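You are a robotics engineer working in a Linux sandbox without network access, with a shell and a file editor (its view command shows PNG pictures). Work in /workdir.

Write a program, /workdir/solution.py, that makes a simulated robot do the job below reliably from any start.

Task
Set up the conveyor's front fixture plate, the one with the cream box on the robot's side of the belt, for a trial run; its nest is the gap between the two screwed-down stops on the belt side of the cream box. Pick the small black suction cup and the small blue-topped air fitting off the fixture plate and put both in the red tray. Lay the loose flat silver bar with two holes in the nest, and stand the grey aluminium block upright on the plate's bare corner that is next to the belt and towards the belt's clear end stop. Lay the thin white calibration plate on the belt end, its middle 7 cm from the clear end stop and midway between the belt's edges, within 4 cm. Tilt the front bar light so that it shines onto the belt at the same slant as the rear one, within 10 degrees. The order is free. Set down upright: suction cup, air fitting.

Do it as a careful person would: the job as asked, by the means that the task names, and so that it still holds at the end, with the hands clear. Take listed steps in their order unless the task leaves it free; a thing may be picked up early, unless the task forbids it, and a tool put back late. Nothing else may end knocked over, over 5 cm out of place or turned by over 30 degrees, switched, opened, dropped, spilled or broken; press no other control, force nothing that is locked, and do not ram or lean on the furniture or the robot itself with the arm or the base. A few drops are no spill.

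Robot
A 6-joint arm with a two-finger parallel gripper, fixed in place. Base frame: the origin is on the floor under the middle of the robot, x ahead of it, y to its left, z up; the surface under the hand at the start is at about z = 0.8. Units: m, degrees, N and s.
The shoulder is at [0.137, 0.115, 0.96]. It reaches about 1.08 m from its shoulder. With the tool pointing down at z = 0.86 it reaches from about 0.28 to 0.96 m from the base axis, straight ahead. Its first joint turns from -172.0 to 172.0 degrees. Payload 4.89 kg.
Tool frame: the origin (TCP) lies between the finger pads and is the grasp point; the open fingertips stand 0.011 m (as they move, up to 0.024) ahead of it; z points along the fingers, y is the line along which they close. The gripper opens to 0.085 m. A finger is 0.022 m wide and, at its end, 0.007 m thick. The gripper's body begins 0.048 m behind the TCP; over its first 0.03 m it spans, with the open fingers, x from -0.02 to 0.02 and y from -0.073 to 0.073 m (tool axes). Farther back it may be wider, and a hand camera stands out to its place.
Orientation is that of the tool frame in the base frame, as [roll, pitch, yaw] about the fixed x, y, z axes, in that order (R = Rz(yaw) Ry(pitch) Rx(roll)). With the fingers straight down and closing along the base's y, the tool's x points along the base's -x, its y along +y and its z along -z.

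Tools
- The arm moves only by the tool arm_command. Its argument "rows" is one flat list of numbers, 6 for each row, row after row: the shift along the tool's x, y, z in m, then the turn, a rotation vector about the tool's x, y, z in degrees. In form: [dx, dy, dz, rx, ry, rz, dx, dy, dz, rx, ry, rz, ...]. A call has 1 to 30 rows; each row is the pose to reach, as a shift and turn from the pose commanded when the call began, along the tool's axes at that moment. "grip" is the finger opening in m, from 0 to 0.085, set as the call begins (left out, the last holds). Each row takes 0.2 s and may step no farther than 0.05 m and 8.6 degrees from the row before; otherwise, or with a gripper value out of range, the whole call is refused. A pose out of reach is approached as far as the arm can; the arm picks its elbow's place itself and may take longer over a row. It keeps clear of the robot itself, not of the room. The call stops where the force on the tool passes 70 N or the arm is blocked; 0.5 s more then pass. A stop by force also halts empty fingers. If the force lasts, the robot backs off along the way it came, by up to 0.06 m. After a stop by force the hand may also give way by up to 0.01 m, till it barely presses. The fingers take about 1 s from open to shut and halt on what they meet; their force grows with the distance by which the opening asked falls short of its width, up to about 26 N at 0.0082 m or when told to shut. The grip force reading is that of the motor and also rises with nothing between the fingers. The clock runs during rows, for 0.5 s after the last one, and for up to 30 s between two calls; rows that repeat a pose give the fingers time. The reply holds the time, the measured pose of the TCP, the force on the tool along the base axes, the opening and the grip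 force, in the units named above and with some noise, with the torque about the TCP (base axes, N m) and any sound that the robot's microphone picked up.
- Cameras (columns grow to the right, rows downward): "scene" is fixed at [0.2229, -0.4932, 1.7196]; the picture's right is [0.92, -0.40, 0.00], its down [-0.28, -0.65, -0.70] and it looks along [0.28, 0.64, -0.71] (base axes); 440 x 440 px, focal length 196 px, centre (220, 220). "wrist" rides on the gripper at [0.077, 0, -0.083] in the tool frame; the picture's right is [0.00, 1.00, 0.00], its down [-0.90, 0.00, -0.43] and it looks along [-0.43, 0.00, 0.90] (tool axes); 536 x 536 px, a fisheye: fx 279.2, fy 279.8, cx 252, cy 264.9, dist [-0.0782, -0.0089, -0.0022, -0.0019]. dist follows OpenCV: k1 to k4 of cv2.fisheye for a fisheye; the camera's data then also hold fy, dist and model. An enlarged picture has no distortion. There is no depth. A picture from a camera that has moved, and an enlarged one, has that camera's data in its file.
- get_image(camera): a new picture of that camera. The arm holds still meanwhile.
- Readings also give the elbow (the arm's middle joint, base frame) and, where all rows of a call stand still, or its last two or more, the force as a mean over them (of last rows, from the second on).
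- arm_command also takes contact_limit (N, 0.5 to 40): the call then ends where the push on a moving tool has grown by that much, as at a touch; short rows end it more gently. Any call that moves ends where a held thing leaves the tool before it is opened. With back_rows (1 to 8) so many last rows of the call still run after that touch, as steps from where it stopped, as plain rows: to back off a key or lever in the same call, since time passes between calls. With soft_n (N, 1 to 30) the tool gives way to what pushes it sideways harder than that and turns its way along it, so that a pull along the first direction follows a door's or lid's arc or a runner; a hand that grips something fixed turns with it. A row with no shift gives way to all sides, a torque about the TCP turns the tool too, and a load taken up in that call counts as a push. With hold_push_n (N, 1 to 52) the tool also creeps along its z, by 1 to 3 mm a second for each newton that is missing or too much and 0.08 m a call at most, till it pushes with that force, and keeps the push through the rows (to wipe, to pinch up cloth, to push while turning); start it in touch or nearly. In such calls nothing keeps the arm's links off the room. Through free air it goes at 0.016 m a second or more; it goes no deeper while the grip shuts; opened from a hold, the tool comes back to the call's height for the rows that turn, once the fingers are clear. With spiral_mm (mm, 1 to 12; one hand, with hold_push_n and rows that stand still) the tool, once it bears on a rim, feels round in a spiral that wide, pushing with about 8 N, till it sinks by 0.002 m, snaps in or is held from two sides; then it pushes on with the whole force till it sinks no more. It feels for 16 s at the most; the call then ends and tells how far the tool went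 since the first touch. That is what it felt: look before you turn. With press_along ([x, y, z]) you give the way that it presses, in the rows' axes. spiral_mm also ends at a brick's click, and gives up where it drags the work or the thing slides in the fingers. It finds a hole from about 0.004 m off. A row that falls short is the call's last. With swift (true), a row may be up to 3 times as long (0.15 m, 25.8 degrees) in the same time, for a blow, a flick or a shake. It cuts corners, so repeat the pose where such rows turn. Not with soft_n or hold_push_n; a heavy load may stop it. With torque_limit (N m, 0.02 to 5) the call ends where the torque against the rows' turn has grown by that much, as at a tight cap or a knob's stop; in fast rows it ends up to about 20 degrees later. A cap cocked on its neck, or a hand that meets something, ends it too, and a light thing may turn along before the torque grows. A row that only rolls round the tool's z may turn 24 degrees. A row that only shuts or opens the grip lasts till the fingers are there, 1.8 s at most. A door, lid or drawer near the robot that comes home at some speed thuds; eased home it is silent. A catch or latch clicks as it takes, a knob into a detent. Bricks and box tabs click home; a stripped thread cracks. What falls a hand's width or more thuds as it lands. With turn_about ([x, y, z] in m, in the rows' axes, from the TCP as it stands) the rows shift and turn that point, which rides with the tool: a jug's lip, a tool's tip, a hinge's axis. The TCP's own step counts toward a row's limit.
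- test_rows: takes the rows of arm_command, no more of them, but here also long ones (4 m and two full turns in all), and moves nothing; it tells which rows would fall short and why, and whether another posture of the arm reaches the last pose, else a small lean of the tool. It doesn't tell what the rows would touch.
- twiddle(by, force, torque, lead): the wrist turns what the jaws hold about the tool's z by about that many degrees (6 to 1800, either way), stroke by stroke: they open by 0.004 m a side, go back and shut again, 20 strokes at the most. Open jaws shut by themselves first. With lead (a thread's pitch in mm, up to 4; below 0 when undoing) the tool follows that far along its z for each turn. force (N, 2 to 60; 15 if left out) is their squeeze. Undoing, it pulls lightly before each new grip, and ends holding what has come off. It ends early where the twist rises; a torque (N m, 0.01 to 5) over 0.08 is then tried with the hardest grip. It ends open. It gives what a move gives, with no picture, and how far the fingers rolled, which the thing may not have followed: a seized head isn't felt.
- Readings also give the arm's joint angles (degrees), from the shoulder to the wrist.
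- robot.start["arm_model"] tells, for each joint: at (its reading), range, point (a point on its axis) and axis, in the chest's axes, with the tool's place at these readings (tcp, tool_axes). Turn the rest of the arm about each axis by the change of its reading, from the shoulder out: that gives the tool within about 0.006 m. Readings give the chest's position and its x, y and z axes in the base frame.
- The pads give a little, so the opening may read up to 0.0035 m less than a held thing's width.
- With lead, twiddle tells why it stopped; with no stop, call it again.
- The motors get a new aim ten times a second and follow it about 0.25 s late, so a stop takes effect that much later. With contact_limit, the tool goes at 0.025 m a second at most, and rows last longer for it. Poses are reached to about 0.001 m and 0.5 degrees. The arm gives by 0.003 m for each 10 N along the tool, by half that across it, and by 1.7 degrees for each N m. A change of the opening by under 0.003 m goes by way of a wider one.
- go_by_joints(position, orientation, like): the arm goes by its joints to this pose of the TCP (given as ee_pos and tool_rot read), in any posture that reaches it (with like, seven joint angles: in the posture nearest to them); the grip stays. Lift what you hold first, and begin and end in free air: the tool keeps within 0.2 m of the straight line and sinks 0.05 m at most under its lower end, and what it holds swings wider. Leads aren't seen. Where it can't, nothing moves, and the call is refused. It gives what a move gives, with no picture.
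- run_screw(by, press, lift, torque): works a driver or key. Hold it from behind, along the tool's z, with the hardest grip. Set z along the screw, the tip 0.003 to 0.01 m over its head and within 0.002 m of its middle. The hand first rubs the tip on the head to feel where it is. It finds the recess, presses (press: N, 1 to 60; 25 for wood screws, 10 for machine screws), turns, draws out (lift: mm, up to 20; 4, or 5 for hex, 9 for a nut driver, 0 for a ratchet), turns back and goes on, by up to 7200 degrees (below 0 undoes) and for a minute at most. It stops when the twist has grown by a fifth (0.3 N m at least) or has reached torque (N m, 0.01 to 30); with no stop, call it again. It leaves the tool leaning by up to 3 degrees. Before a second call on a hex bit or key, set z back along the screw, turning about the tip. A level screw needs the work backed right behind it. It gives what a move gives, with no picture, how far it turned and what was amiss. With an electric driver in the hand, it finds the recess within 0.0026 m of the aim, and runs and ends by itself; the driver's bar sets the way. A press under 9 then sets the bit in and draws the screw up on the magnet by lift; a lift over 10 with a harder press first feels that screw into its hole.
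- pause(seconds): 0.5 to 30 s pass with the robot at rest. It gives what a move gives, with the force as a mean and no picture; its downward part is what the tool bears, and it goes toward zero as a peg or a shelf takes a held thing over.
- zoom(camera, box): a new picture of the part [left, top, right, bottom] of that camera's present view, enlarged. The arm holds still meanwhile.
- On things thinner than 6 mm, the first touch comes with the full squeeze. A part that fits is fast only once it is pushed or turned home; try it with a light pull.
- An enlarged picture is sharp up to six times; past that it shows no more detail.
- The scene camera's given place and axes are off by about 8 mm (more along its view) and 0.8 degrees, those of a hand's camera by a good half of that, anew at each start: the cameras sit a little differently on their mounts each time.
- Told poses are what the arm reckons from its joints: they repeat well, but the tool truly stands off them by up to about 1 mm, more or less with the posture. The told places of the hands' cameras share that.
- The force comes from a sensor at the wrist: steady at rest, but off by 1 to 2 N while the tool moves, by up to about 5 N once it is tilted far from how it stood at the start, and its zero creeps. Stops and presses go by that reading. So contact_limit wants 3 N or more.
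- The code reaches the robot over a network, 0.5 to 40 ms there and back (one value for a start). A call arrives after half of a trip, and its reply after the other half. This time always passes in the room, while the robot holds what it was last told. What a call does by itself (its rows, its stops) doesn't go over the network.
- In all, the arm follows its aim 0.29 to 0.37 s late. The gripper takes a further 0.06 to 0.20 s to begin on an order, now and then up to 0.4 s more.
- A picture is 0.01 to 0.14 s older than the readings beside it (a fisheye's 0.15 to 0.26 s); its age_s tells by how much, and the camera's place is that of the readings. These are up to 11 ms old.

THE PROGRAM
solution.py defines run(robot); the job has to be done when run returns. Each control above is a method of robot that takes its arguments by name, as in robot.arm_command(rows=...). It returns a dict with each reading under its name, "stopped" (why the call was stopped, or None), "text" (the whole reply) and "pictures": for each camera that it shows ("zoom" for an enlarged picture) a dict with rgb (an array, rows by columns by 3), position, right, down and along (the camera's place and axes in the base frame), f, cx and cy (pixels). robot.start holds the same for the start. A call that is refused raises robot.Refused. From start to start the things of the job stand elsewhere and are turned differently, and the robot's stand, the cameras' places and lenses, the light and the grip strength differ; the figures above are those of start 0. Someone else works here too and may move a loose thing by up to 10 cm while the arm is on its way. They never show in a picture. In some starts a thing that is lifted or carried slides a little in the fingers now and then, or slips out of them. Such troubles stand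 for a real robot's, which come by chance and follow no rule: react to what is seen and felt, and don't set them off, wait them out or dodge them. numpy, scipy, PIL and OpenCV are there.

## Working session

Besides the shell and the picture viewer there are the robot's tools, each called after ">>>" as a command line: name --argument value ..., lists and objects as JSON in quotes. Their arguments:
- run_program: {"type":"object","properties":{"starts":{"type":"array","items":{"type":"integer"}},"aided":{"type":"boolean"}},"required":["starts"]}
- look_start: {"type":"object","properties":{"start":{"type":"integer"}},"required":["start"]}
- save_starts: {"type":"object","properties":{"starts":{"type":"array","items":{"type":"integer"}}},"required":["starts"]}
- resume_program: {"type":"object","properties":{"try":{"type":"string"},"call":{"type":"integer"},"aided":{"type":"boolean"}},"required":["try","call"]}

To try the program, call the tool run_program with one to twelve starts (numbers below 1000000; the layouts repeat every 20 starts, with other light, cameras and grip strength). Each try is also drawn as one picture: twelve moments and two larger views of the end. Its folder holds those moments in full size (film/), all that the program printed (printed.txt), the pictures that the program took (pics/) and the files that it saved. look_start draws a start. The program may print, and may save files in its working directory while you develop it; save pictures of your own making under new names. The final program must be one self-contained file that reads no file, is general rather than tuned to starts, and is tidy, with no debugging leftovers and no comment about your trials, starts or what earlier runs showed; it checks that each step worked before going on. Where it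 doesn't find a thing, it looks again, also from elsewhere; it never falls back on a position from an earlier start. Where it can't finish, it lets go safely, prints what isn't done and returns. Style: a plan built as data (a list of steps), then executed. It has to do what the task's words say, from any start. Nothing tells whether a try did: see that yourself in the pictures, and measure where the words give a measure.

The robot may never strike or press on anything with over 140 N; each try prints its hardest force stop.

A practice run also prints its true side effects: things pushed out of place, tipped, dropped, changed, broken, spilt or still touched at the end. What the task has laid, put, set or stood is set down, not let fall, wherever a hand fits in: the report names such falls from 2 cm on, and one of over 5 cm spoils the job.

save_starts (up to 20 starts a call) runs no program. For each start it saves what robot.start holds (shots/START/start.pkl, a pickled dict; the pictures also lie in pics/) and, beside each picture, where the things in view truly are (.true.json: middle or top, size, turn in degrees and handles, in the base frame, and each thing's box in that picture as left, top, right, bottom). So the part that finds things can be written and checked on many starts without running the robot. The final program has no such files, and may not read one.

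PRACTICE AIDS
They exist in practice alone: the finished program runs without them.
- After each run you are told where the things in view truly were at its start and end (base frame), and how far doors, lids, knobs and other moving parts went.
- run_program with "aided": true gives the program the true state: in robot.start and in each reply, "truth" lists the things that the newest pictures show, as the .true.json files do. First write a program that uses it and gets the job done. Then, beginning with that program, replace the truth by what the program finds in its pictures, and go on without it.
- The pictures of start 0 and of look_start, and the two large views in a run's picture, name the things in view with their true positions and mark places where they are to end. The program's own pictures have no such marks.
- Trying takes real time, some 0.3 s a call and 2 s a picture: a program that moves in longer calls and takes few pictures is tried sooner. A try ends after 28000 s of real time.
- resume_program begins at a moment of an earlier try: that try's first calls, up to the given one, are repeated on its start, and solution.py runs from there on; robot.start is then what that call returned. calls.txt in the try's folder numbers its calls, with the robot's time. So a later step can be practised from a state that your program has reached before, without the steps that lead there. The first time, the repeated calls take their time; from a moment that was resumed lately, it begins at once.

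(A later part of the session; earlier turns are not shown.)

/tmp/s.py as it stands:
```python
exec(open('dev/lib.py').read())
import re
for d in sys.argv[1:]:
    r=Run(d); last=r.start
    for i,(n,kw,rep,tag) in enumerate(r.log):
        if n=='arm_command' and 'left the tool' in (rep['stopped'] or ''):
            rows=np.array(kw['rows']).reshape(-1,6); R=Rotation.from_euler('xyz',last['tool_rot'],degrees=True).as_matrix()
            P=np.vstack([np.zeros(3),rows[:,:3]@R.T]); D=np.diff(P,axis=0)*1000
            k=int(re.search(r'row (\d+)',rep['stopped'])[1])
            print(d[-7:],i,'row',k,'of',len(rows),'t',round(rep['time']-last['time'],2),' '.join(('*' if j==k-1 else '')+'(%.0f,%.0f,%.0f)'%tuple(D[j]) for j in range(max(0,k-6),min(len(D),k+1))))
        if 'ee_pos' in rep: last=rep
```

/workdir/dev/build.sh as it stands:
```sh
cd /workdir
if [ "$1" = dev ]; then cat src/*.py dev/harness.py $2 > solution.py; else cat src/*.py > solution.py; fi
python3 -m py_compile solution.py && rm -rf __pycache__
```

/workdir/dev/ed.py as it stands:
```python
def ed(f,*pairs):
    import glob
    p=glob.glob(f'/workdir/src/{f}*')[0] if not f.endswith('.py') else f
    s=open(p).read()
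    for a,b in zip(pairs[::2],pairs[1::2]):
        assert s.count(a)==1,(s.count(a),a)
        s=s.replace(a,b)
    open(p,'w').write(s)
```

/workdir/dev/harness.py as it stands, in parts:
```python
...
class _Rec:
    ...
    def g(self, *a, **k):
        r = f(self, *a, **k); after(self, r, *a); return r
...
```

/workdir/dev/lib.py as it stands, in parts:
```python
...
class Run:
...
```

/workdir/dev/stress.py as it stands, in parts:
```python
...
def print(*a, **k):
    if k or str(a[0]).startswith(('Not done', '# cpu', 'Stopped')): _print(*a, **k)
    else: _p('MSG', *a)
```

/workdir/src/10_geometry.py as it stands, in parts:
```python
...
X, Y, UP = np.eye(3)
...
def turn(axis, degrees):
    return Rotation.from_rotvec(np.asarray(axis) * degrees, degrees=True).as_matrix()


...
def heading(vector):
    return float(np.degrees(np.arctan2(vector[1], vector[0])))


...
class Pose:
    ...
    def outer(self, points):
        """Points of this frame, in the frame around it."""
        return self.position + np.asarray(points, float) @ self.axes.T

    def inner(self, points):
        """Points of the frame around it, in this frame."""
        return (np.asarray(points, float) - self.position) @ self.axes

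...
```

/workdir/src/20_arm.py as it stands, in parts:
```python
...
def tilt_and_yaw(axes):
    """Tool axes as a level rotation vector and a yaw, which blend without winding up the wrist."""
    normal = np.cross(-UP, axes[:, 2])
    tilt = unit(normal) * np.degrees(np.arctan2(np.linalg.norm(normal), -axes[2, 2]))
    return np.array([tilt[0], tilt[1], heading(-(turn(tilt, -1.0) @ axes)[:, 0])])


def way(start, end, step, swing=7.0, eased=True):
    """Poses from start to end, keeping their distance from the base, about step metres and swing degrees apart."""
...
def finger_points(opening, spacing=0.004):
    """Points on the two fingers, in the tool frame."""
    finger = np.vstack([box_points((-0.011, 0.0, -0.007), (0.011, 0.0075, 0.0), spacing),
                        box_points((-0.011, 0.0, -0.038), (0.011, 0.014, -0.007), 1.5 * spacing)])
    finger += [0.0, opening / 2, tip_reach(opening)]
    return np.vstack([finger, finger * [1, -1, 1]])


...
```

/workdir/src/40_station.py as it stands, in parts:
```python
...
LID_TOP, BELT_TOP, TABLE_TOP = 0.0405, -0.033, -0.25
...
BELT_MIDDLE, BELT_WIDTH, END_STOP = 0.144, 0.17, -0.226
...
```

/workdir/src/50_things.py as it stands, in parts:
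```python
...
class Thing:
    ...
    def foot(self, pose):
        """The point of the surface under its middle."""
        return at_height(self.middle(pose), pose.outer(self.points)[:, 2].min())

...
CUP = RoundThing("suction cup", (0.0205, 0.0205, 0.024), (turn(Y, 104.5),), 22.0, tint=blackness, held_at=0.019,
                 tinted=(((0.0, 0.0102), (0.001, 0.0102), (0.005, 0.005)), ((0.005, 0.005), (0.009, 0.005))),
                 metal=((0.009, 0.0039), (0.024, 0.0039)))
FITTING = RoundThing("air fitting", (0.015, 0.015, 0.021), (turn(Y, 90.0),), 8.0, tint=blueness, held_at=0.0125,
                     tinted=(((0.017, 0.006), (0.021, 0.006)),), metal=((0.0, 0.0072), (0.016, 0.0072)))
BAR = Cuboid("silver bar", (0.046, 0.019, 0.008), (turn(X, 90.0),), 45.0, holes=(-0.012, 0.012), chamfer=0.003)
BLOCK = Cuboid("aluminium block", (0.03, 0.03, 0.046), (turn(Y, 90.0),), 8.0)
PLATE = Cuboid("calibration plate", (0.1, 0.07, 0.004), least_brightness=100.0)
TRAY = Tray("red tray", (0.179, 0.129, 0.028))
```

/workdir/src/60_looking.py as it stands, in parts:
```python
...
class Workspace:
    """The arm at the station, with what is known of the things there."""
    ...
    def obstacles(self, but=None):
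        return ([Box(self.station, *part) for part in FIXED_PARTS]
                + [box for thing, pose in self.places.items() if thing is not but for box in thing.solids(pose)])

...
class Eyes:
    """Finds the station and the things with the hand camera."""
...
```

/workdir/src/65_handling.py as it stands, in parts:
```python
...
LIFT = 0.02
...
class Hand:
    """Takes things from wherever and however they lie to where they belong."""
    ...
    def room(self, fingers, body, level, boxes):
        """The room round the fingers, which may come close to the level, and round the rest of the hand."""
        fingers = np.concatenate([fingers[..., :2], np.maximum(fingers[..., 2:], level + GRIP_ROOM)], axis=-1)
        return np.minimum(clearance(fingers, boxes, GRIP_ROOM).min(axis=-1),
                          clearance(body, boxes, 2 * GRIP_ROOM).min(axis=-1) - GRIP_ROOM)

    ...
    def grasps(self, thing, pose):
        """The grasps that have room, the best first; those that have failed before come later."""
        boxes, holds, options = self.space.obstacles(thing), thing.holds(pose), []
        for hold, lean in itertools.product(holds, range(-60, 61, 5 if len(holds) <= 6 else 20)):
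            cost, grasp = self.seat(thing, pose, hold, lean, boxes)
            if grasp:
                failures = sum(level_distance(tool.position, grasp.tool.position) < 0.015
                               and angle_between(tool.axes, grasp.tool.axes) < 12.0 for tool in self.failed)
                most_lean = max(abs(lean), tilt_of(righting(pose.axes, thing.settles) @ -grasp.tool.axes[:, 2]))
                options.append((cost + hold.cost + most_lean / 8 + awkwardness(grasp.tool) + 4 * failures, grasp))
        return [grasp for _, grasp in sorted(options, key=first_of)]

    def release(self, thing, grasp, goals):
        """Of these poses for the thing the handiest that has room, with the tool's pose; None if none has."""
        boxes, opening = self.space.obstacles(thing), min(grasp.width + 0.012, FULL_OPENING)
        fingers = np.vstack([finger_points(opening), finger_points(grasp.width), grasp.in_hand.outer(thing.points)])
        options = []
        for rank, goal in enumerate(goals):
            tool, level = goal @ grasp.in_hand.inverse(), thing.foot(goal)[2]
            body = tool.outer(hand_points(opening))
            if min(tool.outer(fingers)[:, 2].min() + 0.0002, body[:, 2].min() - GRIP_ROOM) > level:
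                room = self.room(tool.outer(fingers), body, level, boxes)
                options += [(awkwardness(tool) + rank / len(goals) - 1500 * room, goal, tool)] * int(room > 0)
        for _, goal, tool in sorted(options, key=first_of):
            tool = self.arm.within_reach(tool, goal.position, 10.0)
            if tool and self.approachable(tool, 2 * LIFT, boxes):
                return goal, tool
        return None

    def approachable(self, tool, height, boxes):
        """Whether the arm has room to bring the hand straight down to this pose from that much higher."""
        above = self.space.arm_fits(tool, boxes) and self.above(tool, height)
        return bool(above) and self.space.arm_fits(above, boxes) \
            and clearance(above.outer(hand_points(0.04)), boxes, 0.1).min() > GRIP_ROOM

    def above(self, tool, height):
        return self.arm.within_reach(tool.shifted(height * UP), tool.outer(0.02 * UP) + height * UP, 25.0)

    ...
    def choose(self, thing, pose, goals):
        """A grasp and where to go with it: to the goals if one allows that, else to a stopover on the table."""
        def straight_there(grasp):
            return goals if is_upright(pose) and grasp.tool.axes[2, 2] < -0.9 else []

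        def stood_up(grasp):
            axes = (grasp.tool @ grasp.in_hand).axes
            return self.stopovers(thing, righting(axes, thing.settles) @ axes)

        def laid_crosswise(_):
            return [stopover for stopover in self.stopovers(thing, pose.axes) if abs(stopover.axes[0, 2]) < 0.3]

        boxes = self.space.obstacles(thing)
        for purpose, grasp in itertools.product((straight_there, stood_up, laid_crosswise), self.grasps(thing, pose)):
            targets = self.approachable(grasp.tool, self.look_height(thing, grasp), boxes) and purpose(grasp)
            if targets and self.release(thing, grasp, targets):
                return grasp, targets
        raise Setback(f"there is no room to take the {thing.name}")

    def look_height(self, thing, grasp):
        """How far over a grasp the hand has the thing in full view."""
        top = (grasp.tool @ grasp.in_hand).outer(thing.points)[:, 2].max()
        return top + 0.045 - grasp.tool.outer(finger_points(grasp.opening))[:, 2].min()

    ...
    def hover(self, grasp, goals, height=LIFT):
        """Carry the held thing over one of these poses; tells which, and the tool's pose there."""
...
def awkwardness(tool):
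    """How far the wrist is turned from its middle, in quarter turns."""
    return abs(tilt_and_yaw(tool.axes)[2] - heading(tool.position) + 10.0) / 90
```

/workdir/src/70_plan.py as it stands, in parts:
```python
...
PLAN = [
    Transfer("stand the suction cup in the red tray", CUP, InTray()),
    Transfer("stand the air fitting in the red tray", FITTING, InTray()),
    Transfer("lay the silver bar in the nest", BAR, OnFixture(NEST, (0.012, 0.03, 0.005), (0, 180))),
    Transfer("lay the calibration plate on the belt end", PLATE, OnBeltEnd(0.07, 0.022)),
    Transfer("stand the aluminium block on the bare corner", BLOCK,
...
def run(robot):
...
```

```bash
cd /workdir && cat > dev/routes.py <<'E'
import sys,time
exec(open('/workdir/dev/lib.py').read())
r=Run('runs/008_start0')
for o in ([.74,-.042,1.05],[.79,-.142,1.05]):
    sp=Workspace(r); ey=Eyes(r,sp); h=Hand(sp,ey); st=sp.station=Pose(np.array(o)); sp.belt_end=st.outer([BELT_MIDDLE,END_STOP,BELT_TOP])
    for t,p,y in ((TRAY,(-.4,.3,-.25),20),(CUP,(0,-.02,0),0),(FITTING,(-.01,-.13,0),0),(BAR,(-.33,.05,-.25),30),(PLATE,(-.46,-.16,-.25),80),(BLOCK,(-.36,-.08,-.25),10)): sp.places[t]=st@Pose(np.array(p),turn(UP,y))
    def move(*t,**k):
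        if sp.held: print('  rows',sum(len(way(a,b,0.045)) for a,b in zip((sp.arm.pose,)+t,t)),[tuple(int(v) for v in (st.inner(sp.held.foot(p@sp.in_hand))*1000).round()) for p in t])
        sp.arm.pose=t[-1]
    sp.arm.move=move
    for step in PLAN[:5]:
        t0=time.time(); thing=step.thing; pose=sp.places[thing]
        goals=step.place.goals(sp,thing); g,targets=h.choose(thing,pose,goals)
        print(thing.name,(g.tool.outer(finger_points(g.width))[:,2].min()-pose.position[2]).round(4),tilt_and_yaw(g.tool.axes).round())
        sp.arm.pose=h.above(g.tool,LIFT+thing.sag); sp.held,sp.in_hand=thing,g.in_hand; sp.arm.opening=g.width; del sp.places[thing]
        pose,tool=h.hover(g,targets,step.place.height); sp.held=None; sp.places[thing]=pose; print('  t',round(time.time()-t0,1))
E
python3 dev/routes.py
```

```text
suction cup 0.011 [  0.  -0. -15.]
  rows 29 [(0, -20, 65), (-270, -20, 65), (-270, -20, -192), (-372, 310, -192), (-372, 310, -211)]
  t 1.8
air fitting 0.0045 [  0.  -0. -30.]
  rows 27 [(-270, -130, 20), (-270, -130, -192), (-428, 290, -192), (-428, 290, -211)]
  t 0.9
silver bar 0.0007 [ 0. -0. 30.]
  rows 24 [(-270, 0, -192), (-270, 0, 65), (3, 0, 65), (3, 0, 20)]
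  t 0.4
calibration plate 0.0007 [   0.   -0. -100.]
  rows 33 [(-460, -160, -192), (-270, -196, -192), (-270, -136, 30), (-270, -136, 45), (146, -136, 39), (144, -136, -13), (144, -156, -13)]
  t 0.3
aluminium block 0.008 [ 0. -0. 10.]
  rows 18 [(-270, -123, -214), (-270, -123, 36), (-5, -123, 36)]
  t 0.4
suction cup 0.011 [  0.  -0. -15.]
  rows 29 [(0, -20, 65), (-270, -20, 65), (-270, -20, -192), (-372, 310, -192), (-372, 310, -211)]
  t 2.0
air fitting 0.0045 [  0.  -0. -30.]
  rows 26 [(-270, -130, 20), (-270, -130, -192), (-428, 290, -192), (-428, 290, -211)]
  t 1.0
silver bar 0.0007 [ 0. -0. 30.]
  rows 24 [(-270, 0, -192), (-270, 0, 65), (3, 0, 65), (3, 0, 20)]
  t 0.4
calibration plate 0.0007 [  10.   -2. -100.]
  rows 60 [(-460, -160, -182), (-270, -196, -192), (-270, -135, 30), (-270, -135, 45), (145, -134, 42), (144, -133, -24), (144, -156, -24)]
  t 1.1
aluminium block 0.008 [  0.  -0. -80.]
  rows 27 [(-270, -123, -214), (-270, -123, 36), (-5, -123, 36)]
  t 0.5
```

```bash
cd /workdir && cat > /tmp/e.py <<'E'
exec(open('dev/ed.py').read())
ed('65', '''        """The grasps that have room, the best first; those that have failed before come later."""''',
'''        """The grasps that have room with their costs, the best first; those that have failed before cost more."""''',
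'''        return [grasp for _, grasp in sorted(options, key=first_of)]
''', '''        return sorted(options, key=first_of)
''',
'''                options += [(awkwardness(tool) + rank / len(goals) - 1500 * room, goal, tool)] * int(room > 0)''',
'''                cost = awkwardness(tool) + winding(grasp.tool, tool) + rank / len(goals) - 1500 * room
                options += [(cost, goal, tool)] * int(room > 0)''',
'''        boxes = self.space.obstacles(thing)
        for purpose, grasp in itertools.product((straight_there, stood_up, laid_crosswise), self.grasps(thing, pose)):
            targets = self.approachable(grasp.tool, self.look_height(thing, grasp), boxes) and purpose(grasp)
            if targets and self.release(thing, grasp, targets):
                return grasp, targets
''', '''        boxes, grasps = self.space.obstacles(thing), self.grasps(thing, pose)
        for purpose in (straight_there, stood_up, laid_crosswise):
            options = []
            for cost, grasp in grasps:
                if any(cost > option[0] for option in options):
                    break
                targets = self.approachable(grasp.tool, self.look_height(thing, grasp), boxes) and purpose(grasp)
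                release = targets and self.release(thing, grasp, targets)
                if release:
                    options.append((cost + winding(grasp.tool, release[1]), grasp, targets))
            if options:
                return min(options, key=first_of)[1:]
''',
'''    return abs(tilt_and_yaw(tool.axes)[2] - heading(tool.position) + 10.0) / 90
''', '''    return abs(tilt_and_yaw(tool.axes)[2] - heading(tool.position) + 10.0) / 90


def winding(start, end):
    """How much longer a carry takes for the hand's turn between these poses, in seconds."""
    return max(abs(tilt_and_yaw(end.axes)[2] - tilt_and_yaw(start.axes)[2]) - 45.0, 0.0) / 35.0
''')
E
python3 /tmp/e.py; python3 dev/routes.py | tail -9
```

```text
silver bar 0.0007 [ 0. -0. 30.]
  rows 24 [(-270, 0, -192), (-270, 0, 65), (3, 0, 65), (3, 0, 20)]
  t 0.4
calibration plate 0.0007 [-10.   2.  80.]
  rows 34 [(-460, -160, -182), (-270, -196, -192), (-270, -135, 30), (-270, -135, 45), (145, -134, 42), (144, -133, -24), (144, -156, -24)]
  t 1.2
aluminium block 0.008 [  0.  -0. -80.]
  rows 18 [(-270, -123, -214), (-270, -123, 36), (-5, -123, 36)]
  t 0.4
```

```bash
cd /workdir && cat > src/00_about.py <<'E'
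"""Sets up the conveyor's front fixture plate for a trial run.

The hand camera finds the station by the cream box's screws, and each loose thing by fitting its shape to close
views from several directions. The job is the list of steps in PLAN. Each step is checked by a fresh look and is
tried again if need be: a thing that was moved or has slipped is searched for, and one that has fallen over is
first stood up on the table. Units are metres and degrees.
"""
E
python3 dev/plantest.py 5 10 table; sh dev/build.sh dev
```

```text
table ['40U0F', '30U0F', '0F', '45U0F', '15U0F', '5F', '0F', '5L45U0F', '40U0F', '20U0F']
```

>>> run_program --starts '[100,101,102,103,104,105,106,107,108,109,110,111]'

```text
start 100: the program ran to its end; ended at 380 s after 234 calls; force stops 0; side effects: none; picture: runs/017_start100/film.png
truly, at the start (base frame, m): reject tray top [0.405, 0.337, 0.802], turned 168.0 degrees; push-in air fitting middle [0.723, -0.131, 1.06], turned 3.0 degrees; aluminium sample block middle [0.451, 0.008, 0.823], turned 16.0 degrees; front fixture plate corner top [0.73, -0.162, 1.05], turned -90.0 degrees; front bar light middle [0.806, 0.357, 1.113], turned to 5.0 degrees (shut 0.0, open 75.0); spare stop block middle [0.341, -0.117, 0.804], turned -93.0 degrees; front fixture nest top [0.74, -0.042, 1.052], turned -90.0 degrees; dotted calibration plate middle [0.275, -0.2, 0.802], turned -90.0 degrees; belt end top [0.886, -0.205, 1.017], turned -90.0 degrees; front fixture plate middle [0.69, -0.05, 1.0], slid to 0.0 (shut 0.0, open 0.932)
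truly, at the end (base frame, m): spare suction cup middle [0.434, 0.329, 0.816], turned -114.0 degrees; reject tray top [0.405, 0.337, 0.802], turned 168.0 degrees; push-in air fitting middle [0.376, 0.341, 0.814], turned 42.0 degrees; aluminium sample block middle [0.736, -0.164, 1.073], turned 0.0 degrees; front fixture plate corner top [0.73, -0.162, 1.05], turned -90.0 degrees; front bar light middle [0.806, 0.357, 1.113], turned to 40.8 degrees (shut 0.0, open 75.0); spare stop block middle [0.744, -0.041, 1.054], turned -90.0 degrees; front fixture nest top [0.74, -0.042, 1.052], turned -90.0 degrees; dotted calibration plate middle [0.883, -0.195, 1.019], turned -90.0 degrees; belt end top [0.886, -0.205, 1.017], turned -90.0 degrees; front fixture plate middle [0.69, -0.05, 1.0], slid to 0.0 (shut 0.0, open 0.932)
truly, parts that move: front bar light turns from 0 (shut) to 75 (open) degrees: 5 at the start, 5 to 40.8 on the way, 40.8 at the end; front fixture plate slides from 0 (shut) to 932 (open) mm: 0 at the start, 0 to 0 on the way, 0 at the end; front drag chain bend slides from 0 (shut) to 468 (open) mm: 0 at the start, 0 to 0 on the way, 0 at the end; rear board pusher slides from 0 (shut) to 92 (open) mm: 0 at the start, 0 to 0 on the way, 0 at the end; rear fixture plate slides from 0 (shut) to 932 (open) mm: 0 at the start, 0 to 0 on the way, 0 at the end; rear bar light turns from 0 (shut) to 75 (open) degrees: 42 at the start, 42 to 42 on the way, 42 at the end; main switch turns from 0 (shut) to 90 (open) degrees: 90 at the start, 90 to 90 on the way, 90 at the end; belt start button slides from 0 (shut) to 3 (open) mm: -0 at the start, -0 to -0 on the way, -0 at the end
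# cpu 28.8 pictures 93

start 101: the program ran to its end; ended at 652 s after 428 calls; force stops 0; side effects: none; picture: runs/017_start101/film.png
truly, at the start (base frame, m): reject tray top [0.47, 0.368, 0.802], turned -155.0 degrees; push-in air fitting middle [0.809, -0.12, 1.06], turned -93.0 degrees; aluminium sample block middle [0.381, 0.053, 0.823], turned 178.0 degrees; front fixture plate corner top [0.78, -0.112, 1.05], turned -90.0 degrees; front bar light middle [0.856, 0.407, 1.113], turned to 5.0 degrees (shut 0.0, open 75.0); spare stop block middle [0.5, -0.026, 0.804], turned -90.0 degrees; front fixture nest top [0.79, 0.008, 1.052], turned -90.0 degrees; dotted calibration plate middle [0.365, -0.121, 0.802], turned -89.0 degrees; belt end top [0.936, -0.155, 1.017], turned -90.0 degrees
truly, at the end (base frame, m): spare suction cup middle [0.498, 0.38, 0.816], turned -94.0 degrees; reject tray top [0.47, 0.368, 0.802], turned -155.0 degrees; push-in air fitting middle [0.444, 0.354, 0.814], turned -56.0 degrees; aluminium sample block middle [0.786, -0.114, 1.073], turned 180.0 degrees; front fixture plate corner top [0.78, -0.112, 1.05], turned -90.0 degrees; front bar light middle [0.856, 0.407, 1.113], turned to 39.6 degrees (shut 0.0, open 75.0); front fixture nest top [0.79, 0.008, 1.052], turned -90.0 degrees; dotted calibration plate middle [0.622, -0.127, 0.802], turned -95.0 degrees; belt end top [0.936, -0.155, 1.017], turned -90.0 degrees
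truly, parts that move: front bar light turns from 0 (shut) to 75 (open) degrees: 5 at the start, 5 to 39.6 on the way, 39.6 at the end; front fixture plate slides from 0 (shut) to 932 (open) mm: 0 at the start, 0 to 0 on the way, 0 at the end; front drag chain bend slides from 0 (shut) to 468 (open) mm: 0 at the start, 0 to 0 on the way, 0 at the end; rear board pusher slides from 0 (shut) to 92 (open) mm: 0 at the start, 0 to 0 on the way, 0 at the end; rear fixture plate slides from 0 (shut) to 932 (open) mm: 0 at the start, 0 to 0 on the way, 0 at the end; rear bar light turns from 0 (shut) to 75 (open) degrees: 42 at the start, 42 to 42 on the way, 42 at the end; main switch turns from 0 (shut) to 90 (open) degrees: 90 at the start, 90 to 90 on the way, 90 at the end; belt start button slides from 0 (shut) to 3 (open) mm: -0 at the start, -0 to -0 on the way, -0 at the end
# 149 STOP at [0.487, -0.1251, 0.8817]
To lay the calibration plate on the belt end: it slipped out of the fingers.
# 166 STOP at [0.7648, -0.1276, 1.1163]
To lay the calibration plate on the belt end: it slipped out of the fingers.
To lay the calibration plate on the belt end: there is no room to take the calibration plate.
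To lay the calibration plate on the belt end: there is no room to take the calibration plate.
To lay the calibration plate on the belt end: there is no room to take the calibration plate.
To lay the calibration plate on the belt end: there is no room to take the calibration plate.
To lay the calibration plate on the belt end: there is no room to take the calibration plate.
To lay the calibration plate on the belt end: there is no room to take the calibration plate.
To lay the calibration plate on the belt end: there is no room to take the calibration plate.
To lay the calibration plate on the belt end: there is no room to take the calibration plate.
To lay the calibration plate on the belt end: there is no room to take the calibration plate.
To lay the calibration plate on the belt end: there is no room to take the calibration plate.
To lay the calibration plate on the belt end: there is no room to take the calibration plate.
To lay the calibration plate on the belt end: there is no room to take the calibration plate.
To lay the calibration plate on the belt end: there is no room to take the calibration plate.
To lay the calibration plate on the belt end: there is no room to take the calibration plate.
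To lay the calibration plate on the belt end: there is no room to take the calibration plate.
To lay the calibration plate on the belt end: there is no room to take the calibration plate.
To lay the calibration plate on the belt end: there is no room to take the calibration plate.
To lay the calibration plate on the belt end: there is no room to take the calibration plate.
To lay the calibration plate on the belt end: there is no room to take the calibration plate.
To lay the calibration plate on the belt end: there is no room to take the calibration plate.
To lay the calibration plate on the belt end: there is no room to take the calibration plate.
To lay the calibration plate on the belt end: there is no room to take the calibration plate.
Not done: lay the calibration plate on the belt end.
# cpu 62.4 pictures 181

start 102: the program ran to its end; ended at 404 s after 250 calls; force stops 0; side effects: none; picture: runs/017_start102/film.png
truly, at the start (base frame, m): reject tray top [0.395, 0.219, 0.802], turned -37.0 degrees; aluminium sample block middle [0.299, -0.079, 0.823], turned -15.0 degrees; front fixture plate corner top [0.73, -0.212, 1.05], turned -90.0 degrees; front bar light middle [0.806, 0.307, 1.113], turned to 5.0 degrees (shut 0.0, open 75.0); spare stop block middle [0.365, -0.128, 0.804], turned 18.0 degrees; front fixture nest top [0.74, -0.092, 1.052], turned -90.0 degrees; dotted calibration plate middle [0.275, -0.25, 0.802], turned -90.0 degrees; belt end top [0.886, -0.255, 1.017], turned -90.0 degrees
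truly, at the end (base frame, m): spare suction cup middle [0.418, 0.199, 0.816], turned 55.0 degrees; reject tray top [0.395, 0.219, 0.802], turned -37.0 degrees; push-in air fitting middle [0.37, 0.236, 0.814], turned 24.0 degrees; aluminium sample block middle [0.736, -0.215, 1.073], turned 0.0 degrees; front fixture plate corner top [0.73, -0.212, 1.05], turned -90.0 degrees; front bar light middle [0.806, 0.307, 1.113], turned to 41.0 degrees (shut 0.0, open 75.0); spare stop block middle [0.744, -0.092, 1.054], turned 90.0 degrees; front fixture nest top [0.74, -0.092, 1.052], turned -90.0 degrees; dotted calibration plate middle [0.884, -0.246, 1.019], turned -90.0 degrees; belt end top [0.886, -0.255, 1.017], turned -90.0 degrees
truly, parts that move: front bar light turns from 0 (shut) to 75 (open) degrees: 5 at the start, 5 to 41 on the way, 41 at the end; front fixture plate slides from 0 (shut) to 932 (open) mm: 0 at the start, 0 to 0 on the way, 0 at the end; front drag chain bend slides from 0 (shut) to 468 (open) mm: 0 at the start, 0 to 0 on the way, 0 at the end; rear board pusher slides from 0 (shut) to 92 (open) mm: 0 at the start, 0 to 0 on the way, 0 at the end; rear fixture plate slides from 0 (shut) to 932 (open) mm: 0 at the start, 0 to 0 on the way, 0 at the end; rear drag chain bend slides from 0 (shut) to 468 (open) mm: 0 at the start, 0 to 0 on the way, 0 at the end; main switch turns from 0 (shut) to 90 (open) degrees: 90 at the start, 90 to 90 on the way, 90 at the end; belt start button slides from 0 (shut) to 3 (open) mm: -0 at the start, -0 to -0 on the way, -0 at the end
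To stand the suction cup in the red tray: the fingers missed the suction cup.
# cpu 31.2 pictures 98

start 103: the program ran to its end; ended at 401 s after 247 calls; force stops 1, the hardest at 70 N; side effects: none; picture: runs/017_start103/film.png
truly, at the start (base frame, m): reject tray top [0.437, 0.216, 0.802], turned -175.0 degrees; aluminium sample block middle [0.43, 0.047, 0.823], turned -87.0 degrees; front fixture plate corner top [0.73, -0.162, 1.05], turned -90.0 degrees; front bar light middle [0.806, 0.357, 1.113], turned to 5.0 degrees (shut 0.0, open 75.0); spare stop block middle [0.407, -0.082, 0.804], turned -20.0 degrees; front fixture nest top [0.74, -0.042, 1.052], turned -90.0 degrees; dotted calibration plate middle [0.275, -0.2, 0.802], turned -90.0 degrees; belt end top [0.886, -0.205, 1.017], turned -90.0 degrees; front fixture plate middle [0.69, -0.051, 1.0], slid to 0.0 (shut 0.0, open 0.932)
truly, at the end (base frame, m): spare suction cup middle [0.467, 0.218, 0.816], turned 90.0 degrees; reject tray top [0.437, 0.216, 0.802], turned -175.0 degrees; push-in air fitting middle [0.406, 0.212, 0.814], turned 37.0 degrees; aluminium sample block middle [0.737, -0.163, 1.073], turned -90.0 degrees; front fixture plate corner top [0.73, -0.162, 1.05], turned -90.0 degrees; front bar light middle [0.806, 0.357, 1.113], turned to 39.7 degrees (shut 0.0, open 75.0); spare stop block middle [0.743, -0.041, 1.054], turned -90.0 degrees; front fixture nest top [0.74, -0.042, 1.052], turned -90.0 degrees; dotted calibration plate middle [0.884, -0.197, 1.019], turned -90.0 degrees; belt end top [0.886, -0.205, 1.017], turned -90.0 degrees; front fixture plate middle [0.69, -0.051, 1.0], slid to 0.0 (shut 0.0, open 0.932)
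truly, parts that move: front bar light turns from 0 (shut) to 75 (open) degrees: 5 at the start, 4.8 to 39.7 on the way, 39.7 at the end; front fixture plate slides from 0 (shut) to 932 (open) mm: 0 at the start, 0 to 0 on the way, 0 at the end; front drag chain bend slides from 0 (shut) to 468 (open) mm: 0 at the start, 0 to 0 on the way, 0 at the end; rear board pusher slides from 0 (shut) to 92 (open) mm: 0 at the start, 0 to 0 on the way, 0 at the end; rear fixture plate slides from 0 (shut) to 932 (open) mm: 0 at the start, 0 to 0 on the way, 0 at the end; rear drag chain bend slides from 0 (shut) to 468 (open) mm: 0 at the start, 0 to 0 on the way, 0 at the end; front board pusher slides from 0 (shut) to 92 (open) mm: 0 at the start, 0 to 0 on the way, 0 at the end; main switch turns from 0 (shut) to 90 (open) degrees: 90 at the start, 90 to 90 on the way, 90 at the end
# 147 STOP at [0.2748, -0.201, 0.8237]
To lay the calibration plate on the belt end: the fingers missed the calibration plate.
# cpu 29.8 pictures 97

start 104: the program ran to its end; ended at 432 s after 267 calls; force stops 0; side effects: target was dropped, not set down; dotted calibration plate was let fall 8 cm into its place; picture: runs/017_start104/film.png
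truly, at the start (base frame, m): reject tray top [0.294, 0.126, 0.802], turned -178.0 degrees; push-in air fitting middle [0.751, -0.201, 1.06], turned -38.0 degrees; aluminium sample block middle [0.401, -0.036, 0.823], turned 84.0 degrees; front fixture plate corner top [0.73, -0.212, 1.05], turned -90.0 degrees; front bar light middle [0.806, 0.307, 1.113], turned to 5.0 degrees (shut 0.0, open 75.0); spare stop block middle [0.428, -0.197, 0.804], turned 128.0 degrees; front fixture nest top [0.74, -0.092, 1.052], turned -90.0 degrees; dotted calibration plate middle [0.306, -0.234, 0.802], turned 0.0 degrees; belt end top [0.886, -0.255, 1.017], turned -90.0 degrees; front fixture plate middle [0.69, -0.1, 1.0], slid to 0.0 (shut 0.0, open 0.932)
truly, at the end (base frame, m): spare suction cup middle [0.323, 0.126, 0.816], turned 49.0 degrees; reject tray top [0.294, 0.126, 0.802], turned -178.0 degrees; push-in air fitting middle [0.262, 0.143, 0.814], turned -1.0 degrees; aluminium sample block middle [0.736, -0.215, 1.073], turned 90.0 degrees; front fixture plate corner top [0.73, -0.212, 1.05], turned -90.0 degrees; front bar light middle [0.806, 0.307, 1.113], turned to 40.8 degrees (shut 0.0, open 75.0); front fixture nest top [0.74, -0.092, 1.052], turned -90.0 degrees; dotted calibration plate middle [0.884, -0.247, 1.019], turned -90.0 degrees; belt end top [0.886, -0.255, 1.017], turned -90.0 degrees; front fixture plate middle [0.69, -0.1, 1.0], slid to 0.0 (shut 0.0, open 0.932)
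truly, parts that move: front bar light turns from 0 (shut) to 75 (open) degrees: 5 at the start, 5 to 40.8 on the way, 40.8 at the end; front fixture plate slides from 0 (shut) to 932 (open) mm: 0 at the start, 0 to 0 on the way, 0 at the end; front drag chain bend slides from 0 (shut) to 468 (open) mm: 0 at the start, 0 to 0 on the way, 0 at the end; rear board pusher slides from 0 (shut) to 92 (open) mm: 0 at the start, 0 to 0 on the way, 0 at the end; rear fixture plate slides from 0 (shut) to 932 (open) mm: 0 at the start, 0 to 0 on the way, 0 at the end; front board pusher slides from 0 (shut) to 92 (open) mm: 0 at the start, 0 to 0 on the way, 0 at the end; main switch turns from 0 (shut) to 90 (open) degrees: 90 at the start, 90 to 90 on the way, 90 at the end; belt start button slides from 0 (shut) to 3 (open) mm: -0 at the start, -0 to -0 on the way, -0 at the end
# 149 STOP at [0.7724, -0.226, 1.1171]
To lay the calibration plate on the belt end: it slipped out of the fingers.
# 166 STOP at [0.8836, -0.2446, 1.1202]
To lay the calibration plate on the belt end: it slipped out of the fingers.
# cpu 39.1 pictures 104

start 105: the program ran to its end; ended at 378 s after 239 calls; force stops 0; side effects: none; picture: runs/017_start105/film.png
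truly, at the start (base frame, m): reject tray top [0.27, 0.188, 0.802], turned 115.0 degrees; push-in air fitting middle [0.706, -0.245, 1.06], turned 154.0 degrees; aluminium sample block middle [0.392, -0.064, 0.823], turned 67.0 degrees; front fixture plate corner top [0.73, -0.262, 1.05], turned -90.0 degrees; front bar light middle [0.806, 0.257, 1.113], turned to 5.0 degrees (shut 0.0, open 75.0); spare stop block middle [0.371, -0.167, 0.804], turned -67.0 degrees; front fixture nest top [0.74, -0.142, 1.052], turned -90.0 degrees; dotted calibration plate middle [0.288, -0.249, 0.802], turned -91.0 degrees; belt end top [0.886, -0.305, 1.017], turned -90.0 degrees
truly, at the end (base frame, m): spare suction cup middle [0.257, 0.214, 0.816], turned 139.0 degrees; reject tray top [0.27, 0.188, 0.802], turned 115.0 degrees; push-in air fitting middle [0.282, 0.161, 0.814], turned -169.0 degrees; aluminium sample block middle [0.735, -0.265, 1.073], turned 90.0 degrees; front fixture plate corner top [0.73, -0.262, 1.05], turned -90.0 degrees; front bar light middle [0.806, 0.257, 1.113], turned to 40.8 degrees (shut 0.0, open 75.0); front fixture nest top [0.74, -0.142, 1.052], turned -90.0 degrees; dotted calibration plate middle [0.884, -0.296, 1.019], turned -90.0 degrees; belt end top [0.886, -0.305, 1.017], turned -90.0 degrees
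truly, parts that move: front bar light turns from 0 (shut) to 75 (open) degrees: 5 at the start, 5 to 40.8 on the way, 40.8 at the end; front fixture plate slides from 0 (shut) to 932 (open) mm: 0 at the start, 0 to 0 on the way, 0 at the end; front drag chain bend slides from 0 (shut) to 468 (open) mm: 0 at the start, 0 to 0 on the way, 0 at the end; rear board pusher slides from 0 (shut) to 92 (open) mm: 0 at the start, 0 to 0 on the way, 0 at the end; rear fixture plate slides from 0 (shut) to 932 (open) mm: 0 at the start, 0 to 0 on the way, 0 at the end; main switch turns from 0 (shut) to 90 (open) degrees: 90 at the start, 90 to 90 on the way, 90 at the end; belt start button slides from 0 (shut) to 3 (open) mm: -0 at the start, -0 to -0 on the way, -0 at the end; belt stop button slides from 0 (shut) to 3 (open) mm: -0 at the start, -0 to -0 on the way, -0 at the end
# cpu 30.8 pictures 97

start 106: the program ran to its end; ended at 411 s after 257 calls; force stops 0; side effects: none; picture: runs/017_start106/film.png
truly, at the start (base frame, m): reject tray top [0.284, 0.328, 0.802], turned -163.0 degrees; aluminium sample block middle [0.431, 0.005, 0.823], turned -111.0 degrees; front fixture plate corner top [0.73, -0.162, 1.05], turned -90.0 degrees; front bar light middle [0.806, 0.357, 1.113], turned to 5.0 degrees (shut 0.0, open 75.0); spare stop block middle [0.308, -0.123, 0.804], turned 92.0 degrees; front fixture nest top [0.74, -0.042, 1.052], turned -90.0 degrees; dotted calibration plate middle [0.275, -0.2, 0.802], turned -90.0 degrees; belt end top [0.886, -0.205, 1.017], turned -90.0 degrees
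truly, at the end (base frame, m): spare suction cup middle [0.313, 0.337, 0.816], turned 36.0 degrees; reject tray top [0.284, 0.328, 0.802], turned -163.0 degrees; push-in air fitting middle [0.255, 0.319, 0.814], turned 163.0 degrees; aluminium sample block middle [0.736, -0.164, 1.073], turned -90.0 degrees; front fixture plate corner top [0.73, -0.162, 1.05], turned -90.0 degrees; front bar light middle [0.806, 0.357, 1.113], turned to 40.0 degrees (shut 0.0, open 75.0); front fixture nest top [0.74, -0.042, 1.052], turned -90.0 degrees; dotted calibration plate middle [0.884, -0.197, 1.019], turned -90.0 degrees; belt end top [0.886, -0.205, 1.017], turned -90.0 degrees
truly, parts that move: front bar light turns from 0 (shut) to 75 (open) degrees: 5 at the start, 4.9 to 40 on the way, 40 at the end; front fixture plate slides from 0 (shut) to 932 (open) mm: 0 at the start, 0 to 0 on the way, 0 at the end; front drag chain bend slides from 0 (shut) to 468 (open) mm: 0 at the start, 0 to 0 on the way, 0 at the end; rear board pusher slides from 0 (shut) to 92 (open) mm: 0 at the start, 0 to 0 on the way, 0 at the end; rear fixture plate slides from 0 (shut) to 932 (open) mm: 0 at the start, 0 to 0 on the way, 0 at the end; rear drag chain bend slides from 0 (shut) to 468 (open) mm: 0 at the start, 0 to 0 on the way, 0 at the end; main switch turns from 0 (shut) to 90 (open) degrees: 90 at the start, 90 to 90 on the way, 90 at the end; belt start button slides from 0 (shut) to 3 (open) mm: -0 at the start, -0 to -0 on the way, -0 at the end
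To stand the air fitting in the red tray: the fingers missed the air fitting.
# cpu 31.8 pictures 102

start 107: the program ran to its end; ended at 383 s after 237 calls; force stops 0; side effects: none; picture: runs/017_start107/film.png
truly, at the start (base frame, m): reject tray top [0.345, 0.215, 0.802], turned 113.0 degrees; push-in air fitting middle [0.72, -0.18, 1.06], turned -28.0 degrees; aluminium sample block middle [0.41, -0.005, 0.823], turned 155.0 degrees; front fixture plate corner top [0.73, -0.212, 1.05], turned -90.0 degrees; front bar light middle [0.806, 0.307, 1.113], turned to 5.0 degrees (shut 0.0, open 75.0); spare stop block middle [0.374, -0.144, 0.804], turned 5.0 degrees; front fixture nest top [0.74, -0.092, 1.052], turned -90.0 degrees; dotted calibration plate middle [0.337, -0.256, 0.802], turned -179.0 degrees; belt end top [0.886, -0.255, 1.017], turned -90.0 degrees
truly, at the end (base frame, m): spare suction cup middle [0.333, 0.242, 0.816], turned -36.0 degrees; reject tray top [0.345, 0.215, 0.802], turned 113.0 degrees; aluminium sample block middle [0.736, -0.214, 1.073], turned -180.0 degrees; front fixture plate corner top [0.73, -0.212, 1.05], turned -90.0 degrees; front bar light middle [0.806, 0.307, 1.113], turned to 40.5 degrees (shut 0.0, open 75.0); spare stop block middle [0.745, -0.091, 1.054], turned 90.0 degrees; front fixture nest top [0.74, -0.092, 1.052], turned -90.0 degrees; dotted calibration plate middle [0.886, -0.247, 1.019], turned -90.0 degrees; belt end top [0.886, -0.255, 1.017], turned -90.0 degrees
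truly, parts that move: front bar light turns from 0 (shut) to 75 (open) degrees: 5 at the start, 5 to 40.5 on the way, 40.5 at the end; front fixture plate slides from 0 (shut) to 932 (open) mm: 0 at the start, 0 to 0 on the way, 0 at the end; front drag chain bend slides from 0 (shut) to 468 (open) mm: 0 at the start, 0 to 0 on the way, 0 at the end; rear board pusher slides from 0 (shut) to 92 (open) mm: 0 at the start, 0 to 0 on the way, 0 at the end; rear fixture plate slides from 0 (shut) to 932 (open) mm: 0 at the start, 0 to 0 on the way, 0 at the end; front board pusher slides from 0 (shut) to 92 (open) mm: 0 at the start, 0 to 0 on the way, 0 at the end; main switch turns from 0 (shut) to 90 (open) degrees: 90 at the start, 90 to 90 on the way, 90 at the end; belt start button slides from 0 (shut) to 3 (open) mm: -0 at the start, -0 to -0 on the way, -0 at the end
# cpu 29.0 pictures 94

start 108: the program ran to its end; ended at 407 s after 246 calls; force stops 0; side effects: none; picture: runs/017_start108/film.png
truly, at the start (base frame, m): reject tray top [0.311, 0.39, 0.802], turned -90.0 degrees; aluminium sample block middle [0.34, 0.065, 0.823], turned -10.0 degrees; front fixture plate corner top [0.78, -0.112, 1.05], turned -90.0 degrees; front bar light middle [0.856, 0.407, 1.113], turned to 5.0 degrees (shut 0.0, open 75.0); spare stop block middle [0.494, -0.052, 0.804], turned 54.0 degrees; front fixture nest top [0.79, 0.008, 1.052], turned -90.0 degrees; dotted calibration plate middle [0.325, -0.15, 0.802], turned -90.0 degrees; belt end top [0.936, -0.155, 1.017], turned -90.0 degrees
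truly, at the end (base frame, m): spare suction cup middle [0.311, 0.42, 0.816], turned -5.0 degrees; reject tray top [0.311, 0.39, 0.802], turned -90.0 degrees; push-in air fitting middle [0.311, 0.36, 0.814], turned -171.0 degrees; aluminium sample block middle [0.785, -0.114, 1.073], turned 0.0 degrees; front fixture plate corner top [0.78, -0.112, 1.05], turned -90.0 degrees; front bar light middle [0.856, 0.407, 1.113], turned to 40.1 degrees (shut 0.0, open 75.0); front fixture nest top [0.79, 0.008, 1.052], turned -90.0 degrees; dotted calibration plate middle [0.933, -0.146, 1.019], turned -90.0 degrees; belt end top [0.936, -0.155, 1.017], turned -90.0 degrees
truly, parts that move: front bar light turns from 0 (shut) to 75 (open) degrees: 5 at the start, 5 to 40.1 on the way, 40.1 at the end; front fixture plate slides from 0 (shut) to 932 (open) mm: 0 at the start, 0 to 0 on the way, 0 at the end; front drag chain bend slides from 0 (shut) to 468 (open) mm: 0 at the start, 0 to 0 on the way, 0 at the end; rear board pusher slides from 0 (shut) to 92 (open) mm: 0 at the start, 0 to 0 on the way, 0 at the end; rear fixture plate slides from 0 (shut) to 932 (open) mm: 0 at the start, 0 to 0 on the way, 0 at the end; main switch turns from 0 (shut) to 90 (open) degrees: 90 at the start, 90 to 90 on the way, 90 at the end; belt start button slides from 0 (shut) to 3 (open) mm: -0 at the start, -0 to -0 on the way, -0 at the end; belt stop button slides from 0 (shut) to 3 (open) mm: -0 at the start, -0 to -0 on the way, -0 at the end
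# cpu 32.2 pictures 100

start 109: the program ran to its end; ended at 372 s after 237 calls; force stops 0; side effects: none; picture: runs/017_start109/film.png
truly, at the start (base frame, m): reject tray top [0.436, 0.254, 0.802], turned 85.0 degrees; aluminium sample block middle [0.423, 0.065, 0.823], turned 112.0 degrees; front fixture plate corner top [0.73, -0.162, 1.05], turned -90.0 degrees; front bar light middle [0.806, 0.357, 1.113], turned to 5.0 degrees (shut 0.0, open 75.0); spare stop block middle [0.393, -0.128, 0.804], turned 53.0 degrees; dotted calibration plate middle [0.275, -0.2, 0.802], turned -90.0 degrees; belt end top [0.886, -0.205, 1.017], turned -90.0 degrees
truly, at the end (base frame, m): spare suction cup middle [0.438, 0.283, 0.816], turned -170.0 degrees; reject tray top [0.436, 0.254, 0.802], turned 85.0 degrees; aluminium sample block middle [0.735, -0.163, 1.073], turned 90.0 degrees; front fixture plate corner top [0.73, -0.162, 1.05], turned -90.0 degrees; front bar light middle [0.806, 0.357, 1.113], turned to 40.6 degrees (shut 0.0, open 75.0); dotted calibration plate middle [0.884, -0.197, 1.019], turned -90.0 degrees; belt end top [0.886, -0.205, 1.017], turned -90.0 degrees
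truly, parts that move: front bar light turns from 0 (shut) to 75 (open) degrees: 5 at the start, 5 to 40.6 on the way, 40.6 at the end; front fixture plate slides from 0 (shut) to 932 (open) mm: 0 at the start, 0 to 0 on the way, 0 at the end; front drag chain bend slides from 0 (shut) to 468 (open) mm: 0 at the start, 0 to 0 on the way, 0 at the end; rear board pusher slides from 0 (shut) to 92 (open) mm: 0 at the start, 0 to 0 on the way, 0 at the end; rear fixture plate slides from 0 (shut) to 932 (open) mm: 0 at the start, 0 to 0 on the way, 0 at the end; rear drag chain bend slides from 0 (shut) to 468 (open) mm: 0 at the start, 0 to 0 on the way, 0 at the end; main switch turns from 0 (shut) to 90 (open) degrees: 90 at the start, 90 to 90 on the way, 90 at the end; belt start button slides from 0 (shut) to 3 (open) mm: -0 at the start, -0 to -0 on the way, -0 at the end
# cpu 29.3 pictures 95

start 110: the program ran to its end; ended at 385 s after 237 calls; force stops 0; side effects: none; picture: runs/017_start110/film.png
truly, at the start (base frame, m): reject tray top [0.404, 0.375, 0.802], turned -49.0 degrees; push-in air fitting middle [0.726, -0.227, 1.06], turned 130.0 degrees; aluminium sample block middle [0.436, -0.044, 0.823], turned -76.0 degrees; front fixture plate corner top [0.73, -0.212, 1.05], turned -90.0 degrees; front bar light middle [0.806, 0.307, 1.113], turned to 5.0 degrees (shut 0.0, open 75.0); spare stop block middle [0.444, -0.159, 0.804], turned -179.0 degrees; front fixture nest top [0.74, -0.092, 1.052], turned -90.0 degrees; dotted calibration plate middle [0.359, -0.232, 0.802], turned -180.0 degrees; belt end top [0.886, -0.255, 1.017], turned -90.0 degrees
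truly, at the end (base frame, m): spare suction cup middle [0.383, 0.397, 0.816], turned -94.0 degrees; reject tray top [0.404, 0.375, 0.802], turned -49.0 degrees; push-in air fitting middle [0.424, 0.351, 0.814], turned 174.0 degrees; aluminium sample block middle [0.736, -0.215, 1.073], turned -90.0 degrees; front fixture plate corner top [0.73, -0.212, 1.05], turned -90.0 degrees; front bar light middle [0.806, 0.307, 1.113], turned to 40.9 degrees (shut 0.0, open 75.0); front fixture nest top [0.74, -0.092, 1.052], turned -90.0 degrees; dotted calibration plate middle [0.883, -0.247, 1.019], turned 90.0 degrees; belt end top [0.886, -0.255, 1.017], turned -90.0 degrees
truly, parts that move: front bar light turns from 0 (shut) to 75 (open) degrees: 5 at the start, 5 to 40.9 on the way, 40.9 at the end; front fixture plate slides from 0 (shut) to 932 (open) mm: 0 at the start, 0 to 0 on the way, 0 at the end; front drag chain bend slides from 0 (shut) to 468 (open) mm: 0 at the start, 0 to 0 on the way, 0 at the end; rear board pusher slides from 0 (shut) to 92 (open) mm: 0 at the start, 0 to 0 on the way, 0 at the end; rear fixture plate slides from 0 (shut) to 932 (open) mm: 0 at the start, 0 to 0 on the way, 0 at the end; rear drag chain bend slides from 0 (shut) to 468 (open) mm: 0 at the start, 0 to 0 on the way, 0 at the end; front board pusher slides from 0 (shut) to 92 (open) mm: 0 at the start, 0 to 0 on the way, 0 at the end; main switch turns from 0 (shut) to 90 (open) degrees: 90 at the start, 90 to 90 on the way, 90 at the end
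# cpu 28.8 pictures 94

start 111: the program ran to its end; ended at 407 s after 258 calls; force stops 0; side effects: none; picture: runs/017_start111/film.png
truly, at the start (base frame, m): reject tray top [0.369, 0.313, 0.802], turned 81.0 degrees; push-in air fitting middle [0.717, -0.219, 1.06], turned -95.0 degrees; aluminium sample block middle [0.338, -0.073, 0.823], turned -143.0 degrees; front fixture plate corner top [0.73, -0.212, 1.05], turned -90.0 degrees; front bar light middle [0.806, 0.307, 1.113], turned to 5.0 degrees (shut 0.0, open 75.0); spare stop block middle [0.407, -0.218, 0.804], turned -158.0 degrees; front fixture nest top [0.74, -0.092, 1.052], turned -90.0 degrees; dotted calibration plate middle [0.275, -0.25, 0.802], turned -90.0 degrees; belt end top [0.886, -0.255, 1.017], turned -90.0 degrees
truly, at the end (base frame, m): spare suction cup middle [0.373, 0.34, 0.816], turned -63.0 degrees; reject tray top [0.369, 0.313, 0.802], turned 81.0 degrees; push-in air fitting middle [0.365, 0.281, 0.814], turned -49.0 degrees; aluminium sample block middle [0.736, -0.214, 1.073], turned 179.0 degrees; front fixture plate corner top [0.73, -0.212, 1.05], turned -90.0 degrees; front bar light middle [0.806, 0.307, 1.113], turned to 40.0 degrees (shut 0.0, open 75.0); front fixture nest top [0.74, -0.092, 1.052], turned -90.0 degrees; dotted calibration plate middle [0.885, -0.246, 1.019], turned -90.0 degrees; belt end top [0.886, -0.255, 1.017], turned -90.0 degrees
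truly, parts that move: front bar light turns from 0 (shut) to 75 (open) degrees: 5 at the start, 4.9 to 40 on the way, 40 at the end; front fixture plate slides from 0 (shut) to 932 (open) mm: 0 at the start, 0 to 0 on the way, 0 at the end; front drag chain bend slides from 0 (shut) to 468 (open) mm: 0 at the start, 0 to 0 on the way, 0 at the end; rear board pusher slides from 0 (shut) to 92 (open) mm: 0 at the start, 0 to 0 on the way, 0 at the end; rear fixture plate slides from 0 (shut) to 932 (open) mm: 0 at the start, 0 to 0 on the way, 0 at the end; rear bar light turns from 0 (shut) to 75 (open) degrees: 42 at the start, 42 to 42 on the way, 42 at the end; main switch turns from 0 (shut) to 90 (open) degrees: 90 at the start, 90 to 90 on the way, 90 at the end; belt start button slides from 0 (shut) to 3 (open) mm: -0 at the start, -0 to -0 on the way, -0 at the end
To lay the silver bar in the nest: the silver bar no longer shows where it was.
# cpu 32.0 pictures 105
```

```bash
cd /workdir
grep -A22 "^149 STOP" runs/017_start104/dev.txt | cut -c1-150; echo; grep -B7 -A8 "^147 STOP" runs/017_start103/dev.txt | cut -c1-150; python3 /tmp/s.py runs/017_start104 runs/017_start101
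```

```text
149 STOP stopped in row 5: the held thing left the tool; the commande [0.7724, -0.226, 1.1171] 0.0315
152 wide calibration plate 1.05 [0.96] 
153 wide calibration plate 1.091 [] []
153 wide calibration plate 1.017 [] []
157 inspect calibration plate [0.9] [ 0.7502 -0.2311  1.05  ] up yaw 87 
157 grasp calibration plate [ 0.7502 -0.2311  1.0672] [  0.  -0. -93.] 0.085 final
160 moved calibration plate False [0.95]
162 touch left [-0.2  0.1  7.7] [-0.6, -0.5, 0.8]
164 grip 0.0699 30.8 [-0.8, 0.0, 2.2]
166 STOP stopped in row 10: the held thing left the tool; the command [0.8836, -0.2446, 1.1202] 0.0205
169 wide calibration plate 1.05 [0.61, 0.39] 
171 wide calibration plate 1.091 [] []
171 wide calibration plate 1.017 [0.54] 
176 inspect calibration plate [0.97] [ 0.8806 -0.2477  1.017 ] up yaw 84 
176 grasp calibration plate [ 0.8806 -0.2477  1.0342] [  0.  -0. -96.] 0.085 final
179 moved calibration plate False [0.96]
181 touch left [-0.4 -0.1  7.7] [-1.4, 0.3, 0.3]
183 grip 0.0699 30.3 [0.2, -0.6, 2.2]
185 release [ 0.884  -0.2461  1.017 ] [ 0.8837 -0.2461  1.0342] [ -0.  -1. -90.]
187 touch left [-0.  -0.1  8.2] [-0.8, -0.4, 0.4]
193 inspect calibration plate [0.94] [ 0.8832 -0.247   1.017 ] up yaw 90 
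197 inspect aluminium block [0.93] [ 0.4008 -0.0362  0.8   ] up yaw 84 
197 grasp aluminium block [ 0.4008 -0.0362  0.8315] [ 0. -0. -6.] 0.046 final

126 release [ 0.7428 -0.0408  1.0499] [ 0.7428 -0.0408  1.0746] [ 0. -0.  0.]
128 touch left [0.2 0.  7.6] [0.1, -0.6, 0.9]
134 inspect silver bar [0.78] [ 0.7425 -0.0403  1.0499] up yaw 1 
140 inspect calibration plate [0.89] [ 0.2741 -0.1994  0.7999] up yaw 90 
140 grasp calibration plate [ 0.2741 -0.1994  0.8171] [  0.  -0. -90.] 0.085 final
143 moved calibration plate False [0.91]
145 touch left [0.4 0.4 7.6] [0.0, -0.4, 1.5]
147 STOP stopped in row 1: the force on the tool passed its limit at  [0.2748, -0.201, 0.8237] 0.0262
147 grip 0.0262 0.1 [-0.8, -0.4, 2.4]
153 inspect calibration plate [0.92] [ 0.2769 -0.1326  0.7999] up yaw 89 
153 grasp calibration plate [ 0.2769 -0.1309  0.818 ] [  5.  -0. -91.] 0.085 final
156 moved calibration plate False [0.92]
158 touch left [ 0.2 -0.3  7.9] [0.2, 0.6, 0.3]
160 grip 0.07 27.5 [-0.1, 0.4, 3.6]
163 release [ 0.8832 -0.196   1.0169] [ 0.8832 -0.1943  1.035 ] [  5.   0. -90.]
165 touch left [ 0.2 -0.2  8.3] [0.3, -0.2, 0.5]
tart104 149 row 5 of 13 t 1.4 (43,0,-1) (41,0,0) (41,0,-0) (41,0,0) *(41,0,-0) (21,0,-0)
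tart104 166 row 10 of 12 t 2.4 (44,-5,-0) (44,-5,0) (22,-2,0) (0,0,-19) (0,-0,-37) *(0,0,-19) (0,0,0)
tart101 149 row 9 of 30 t 2.3 (19,-1,0) (39,-1,-0) (39,-1,-0) (39,-1,0) (19,-1,0) *(0,0,22) (-0,0,44)
tart101 166 row 25 of 30 t 5.5 (41,-0,0) (41,-0,0) (41,-0,0) (41,-0,0) (41,-0,0) *(41,-0,0) (41,-0,0)
```

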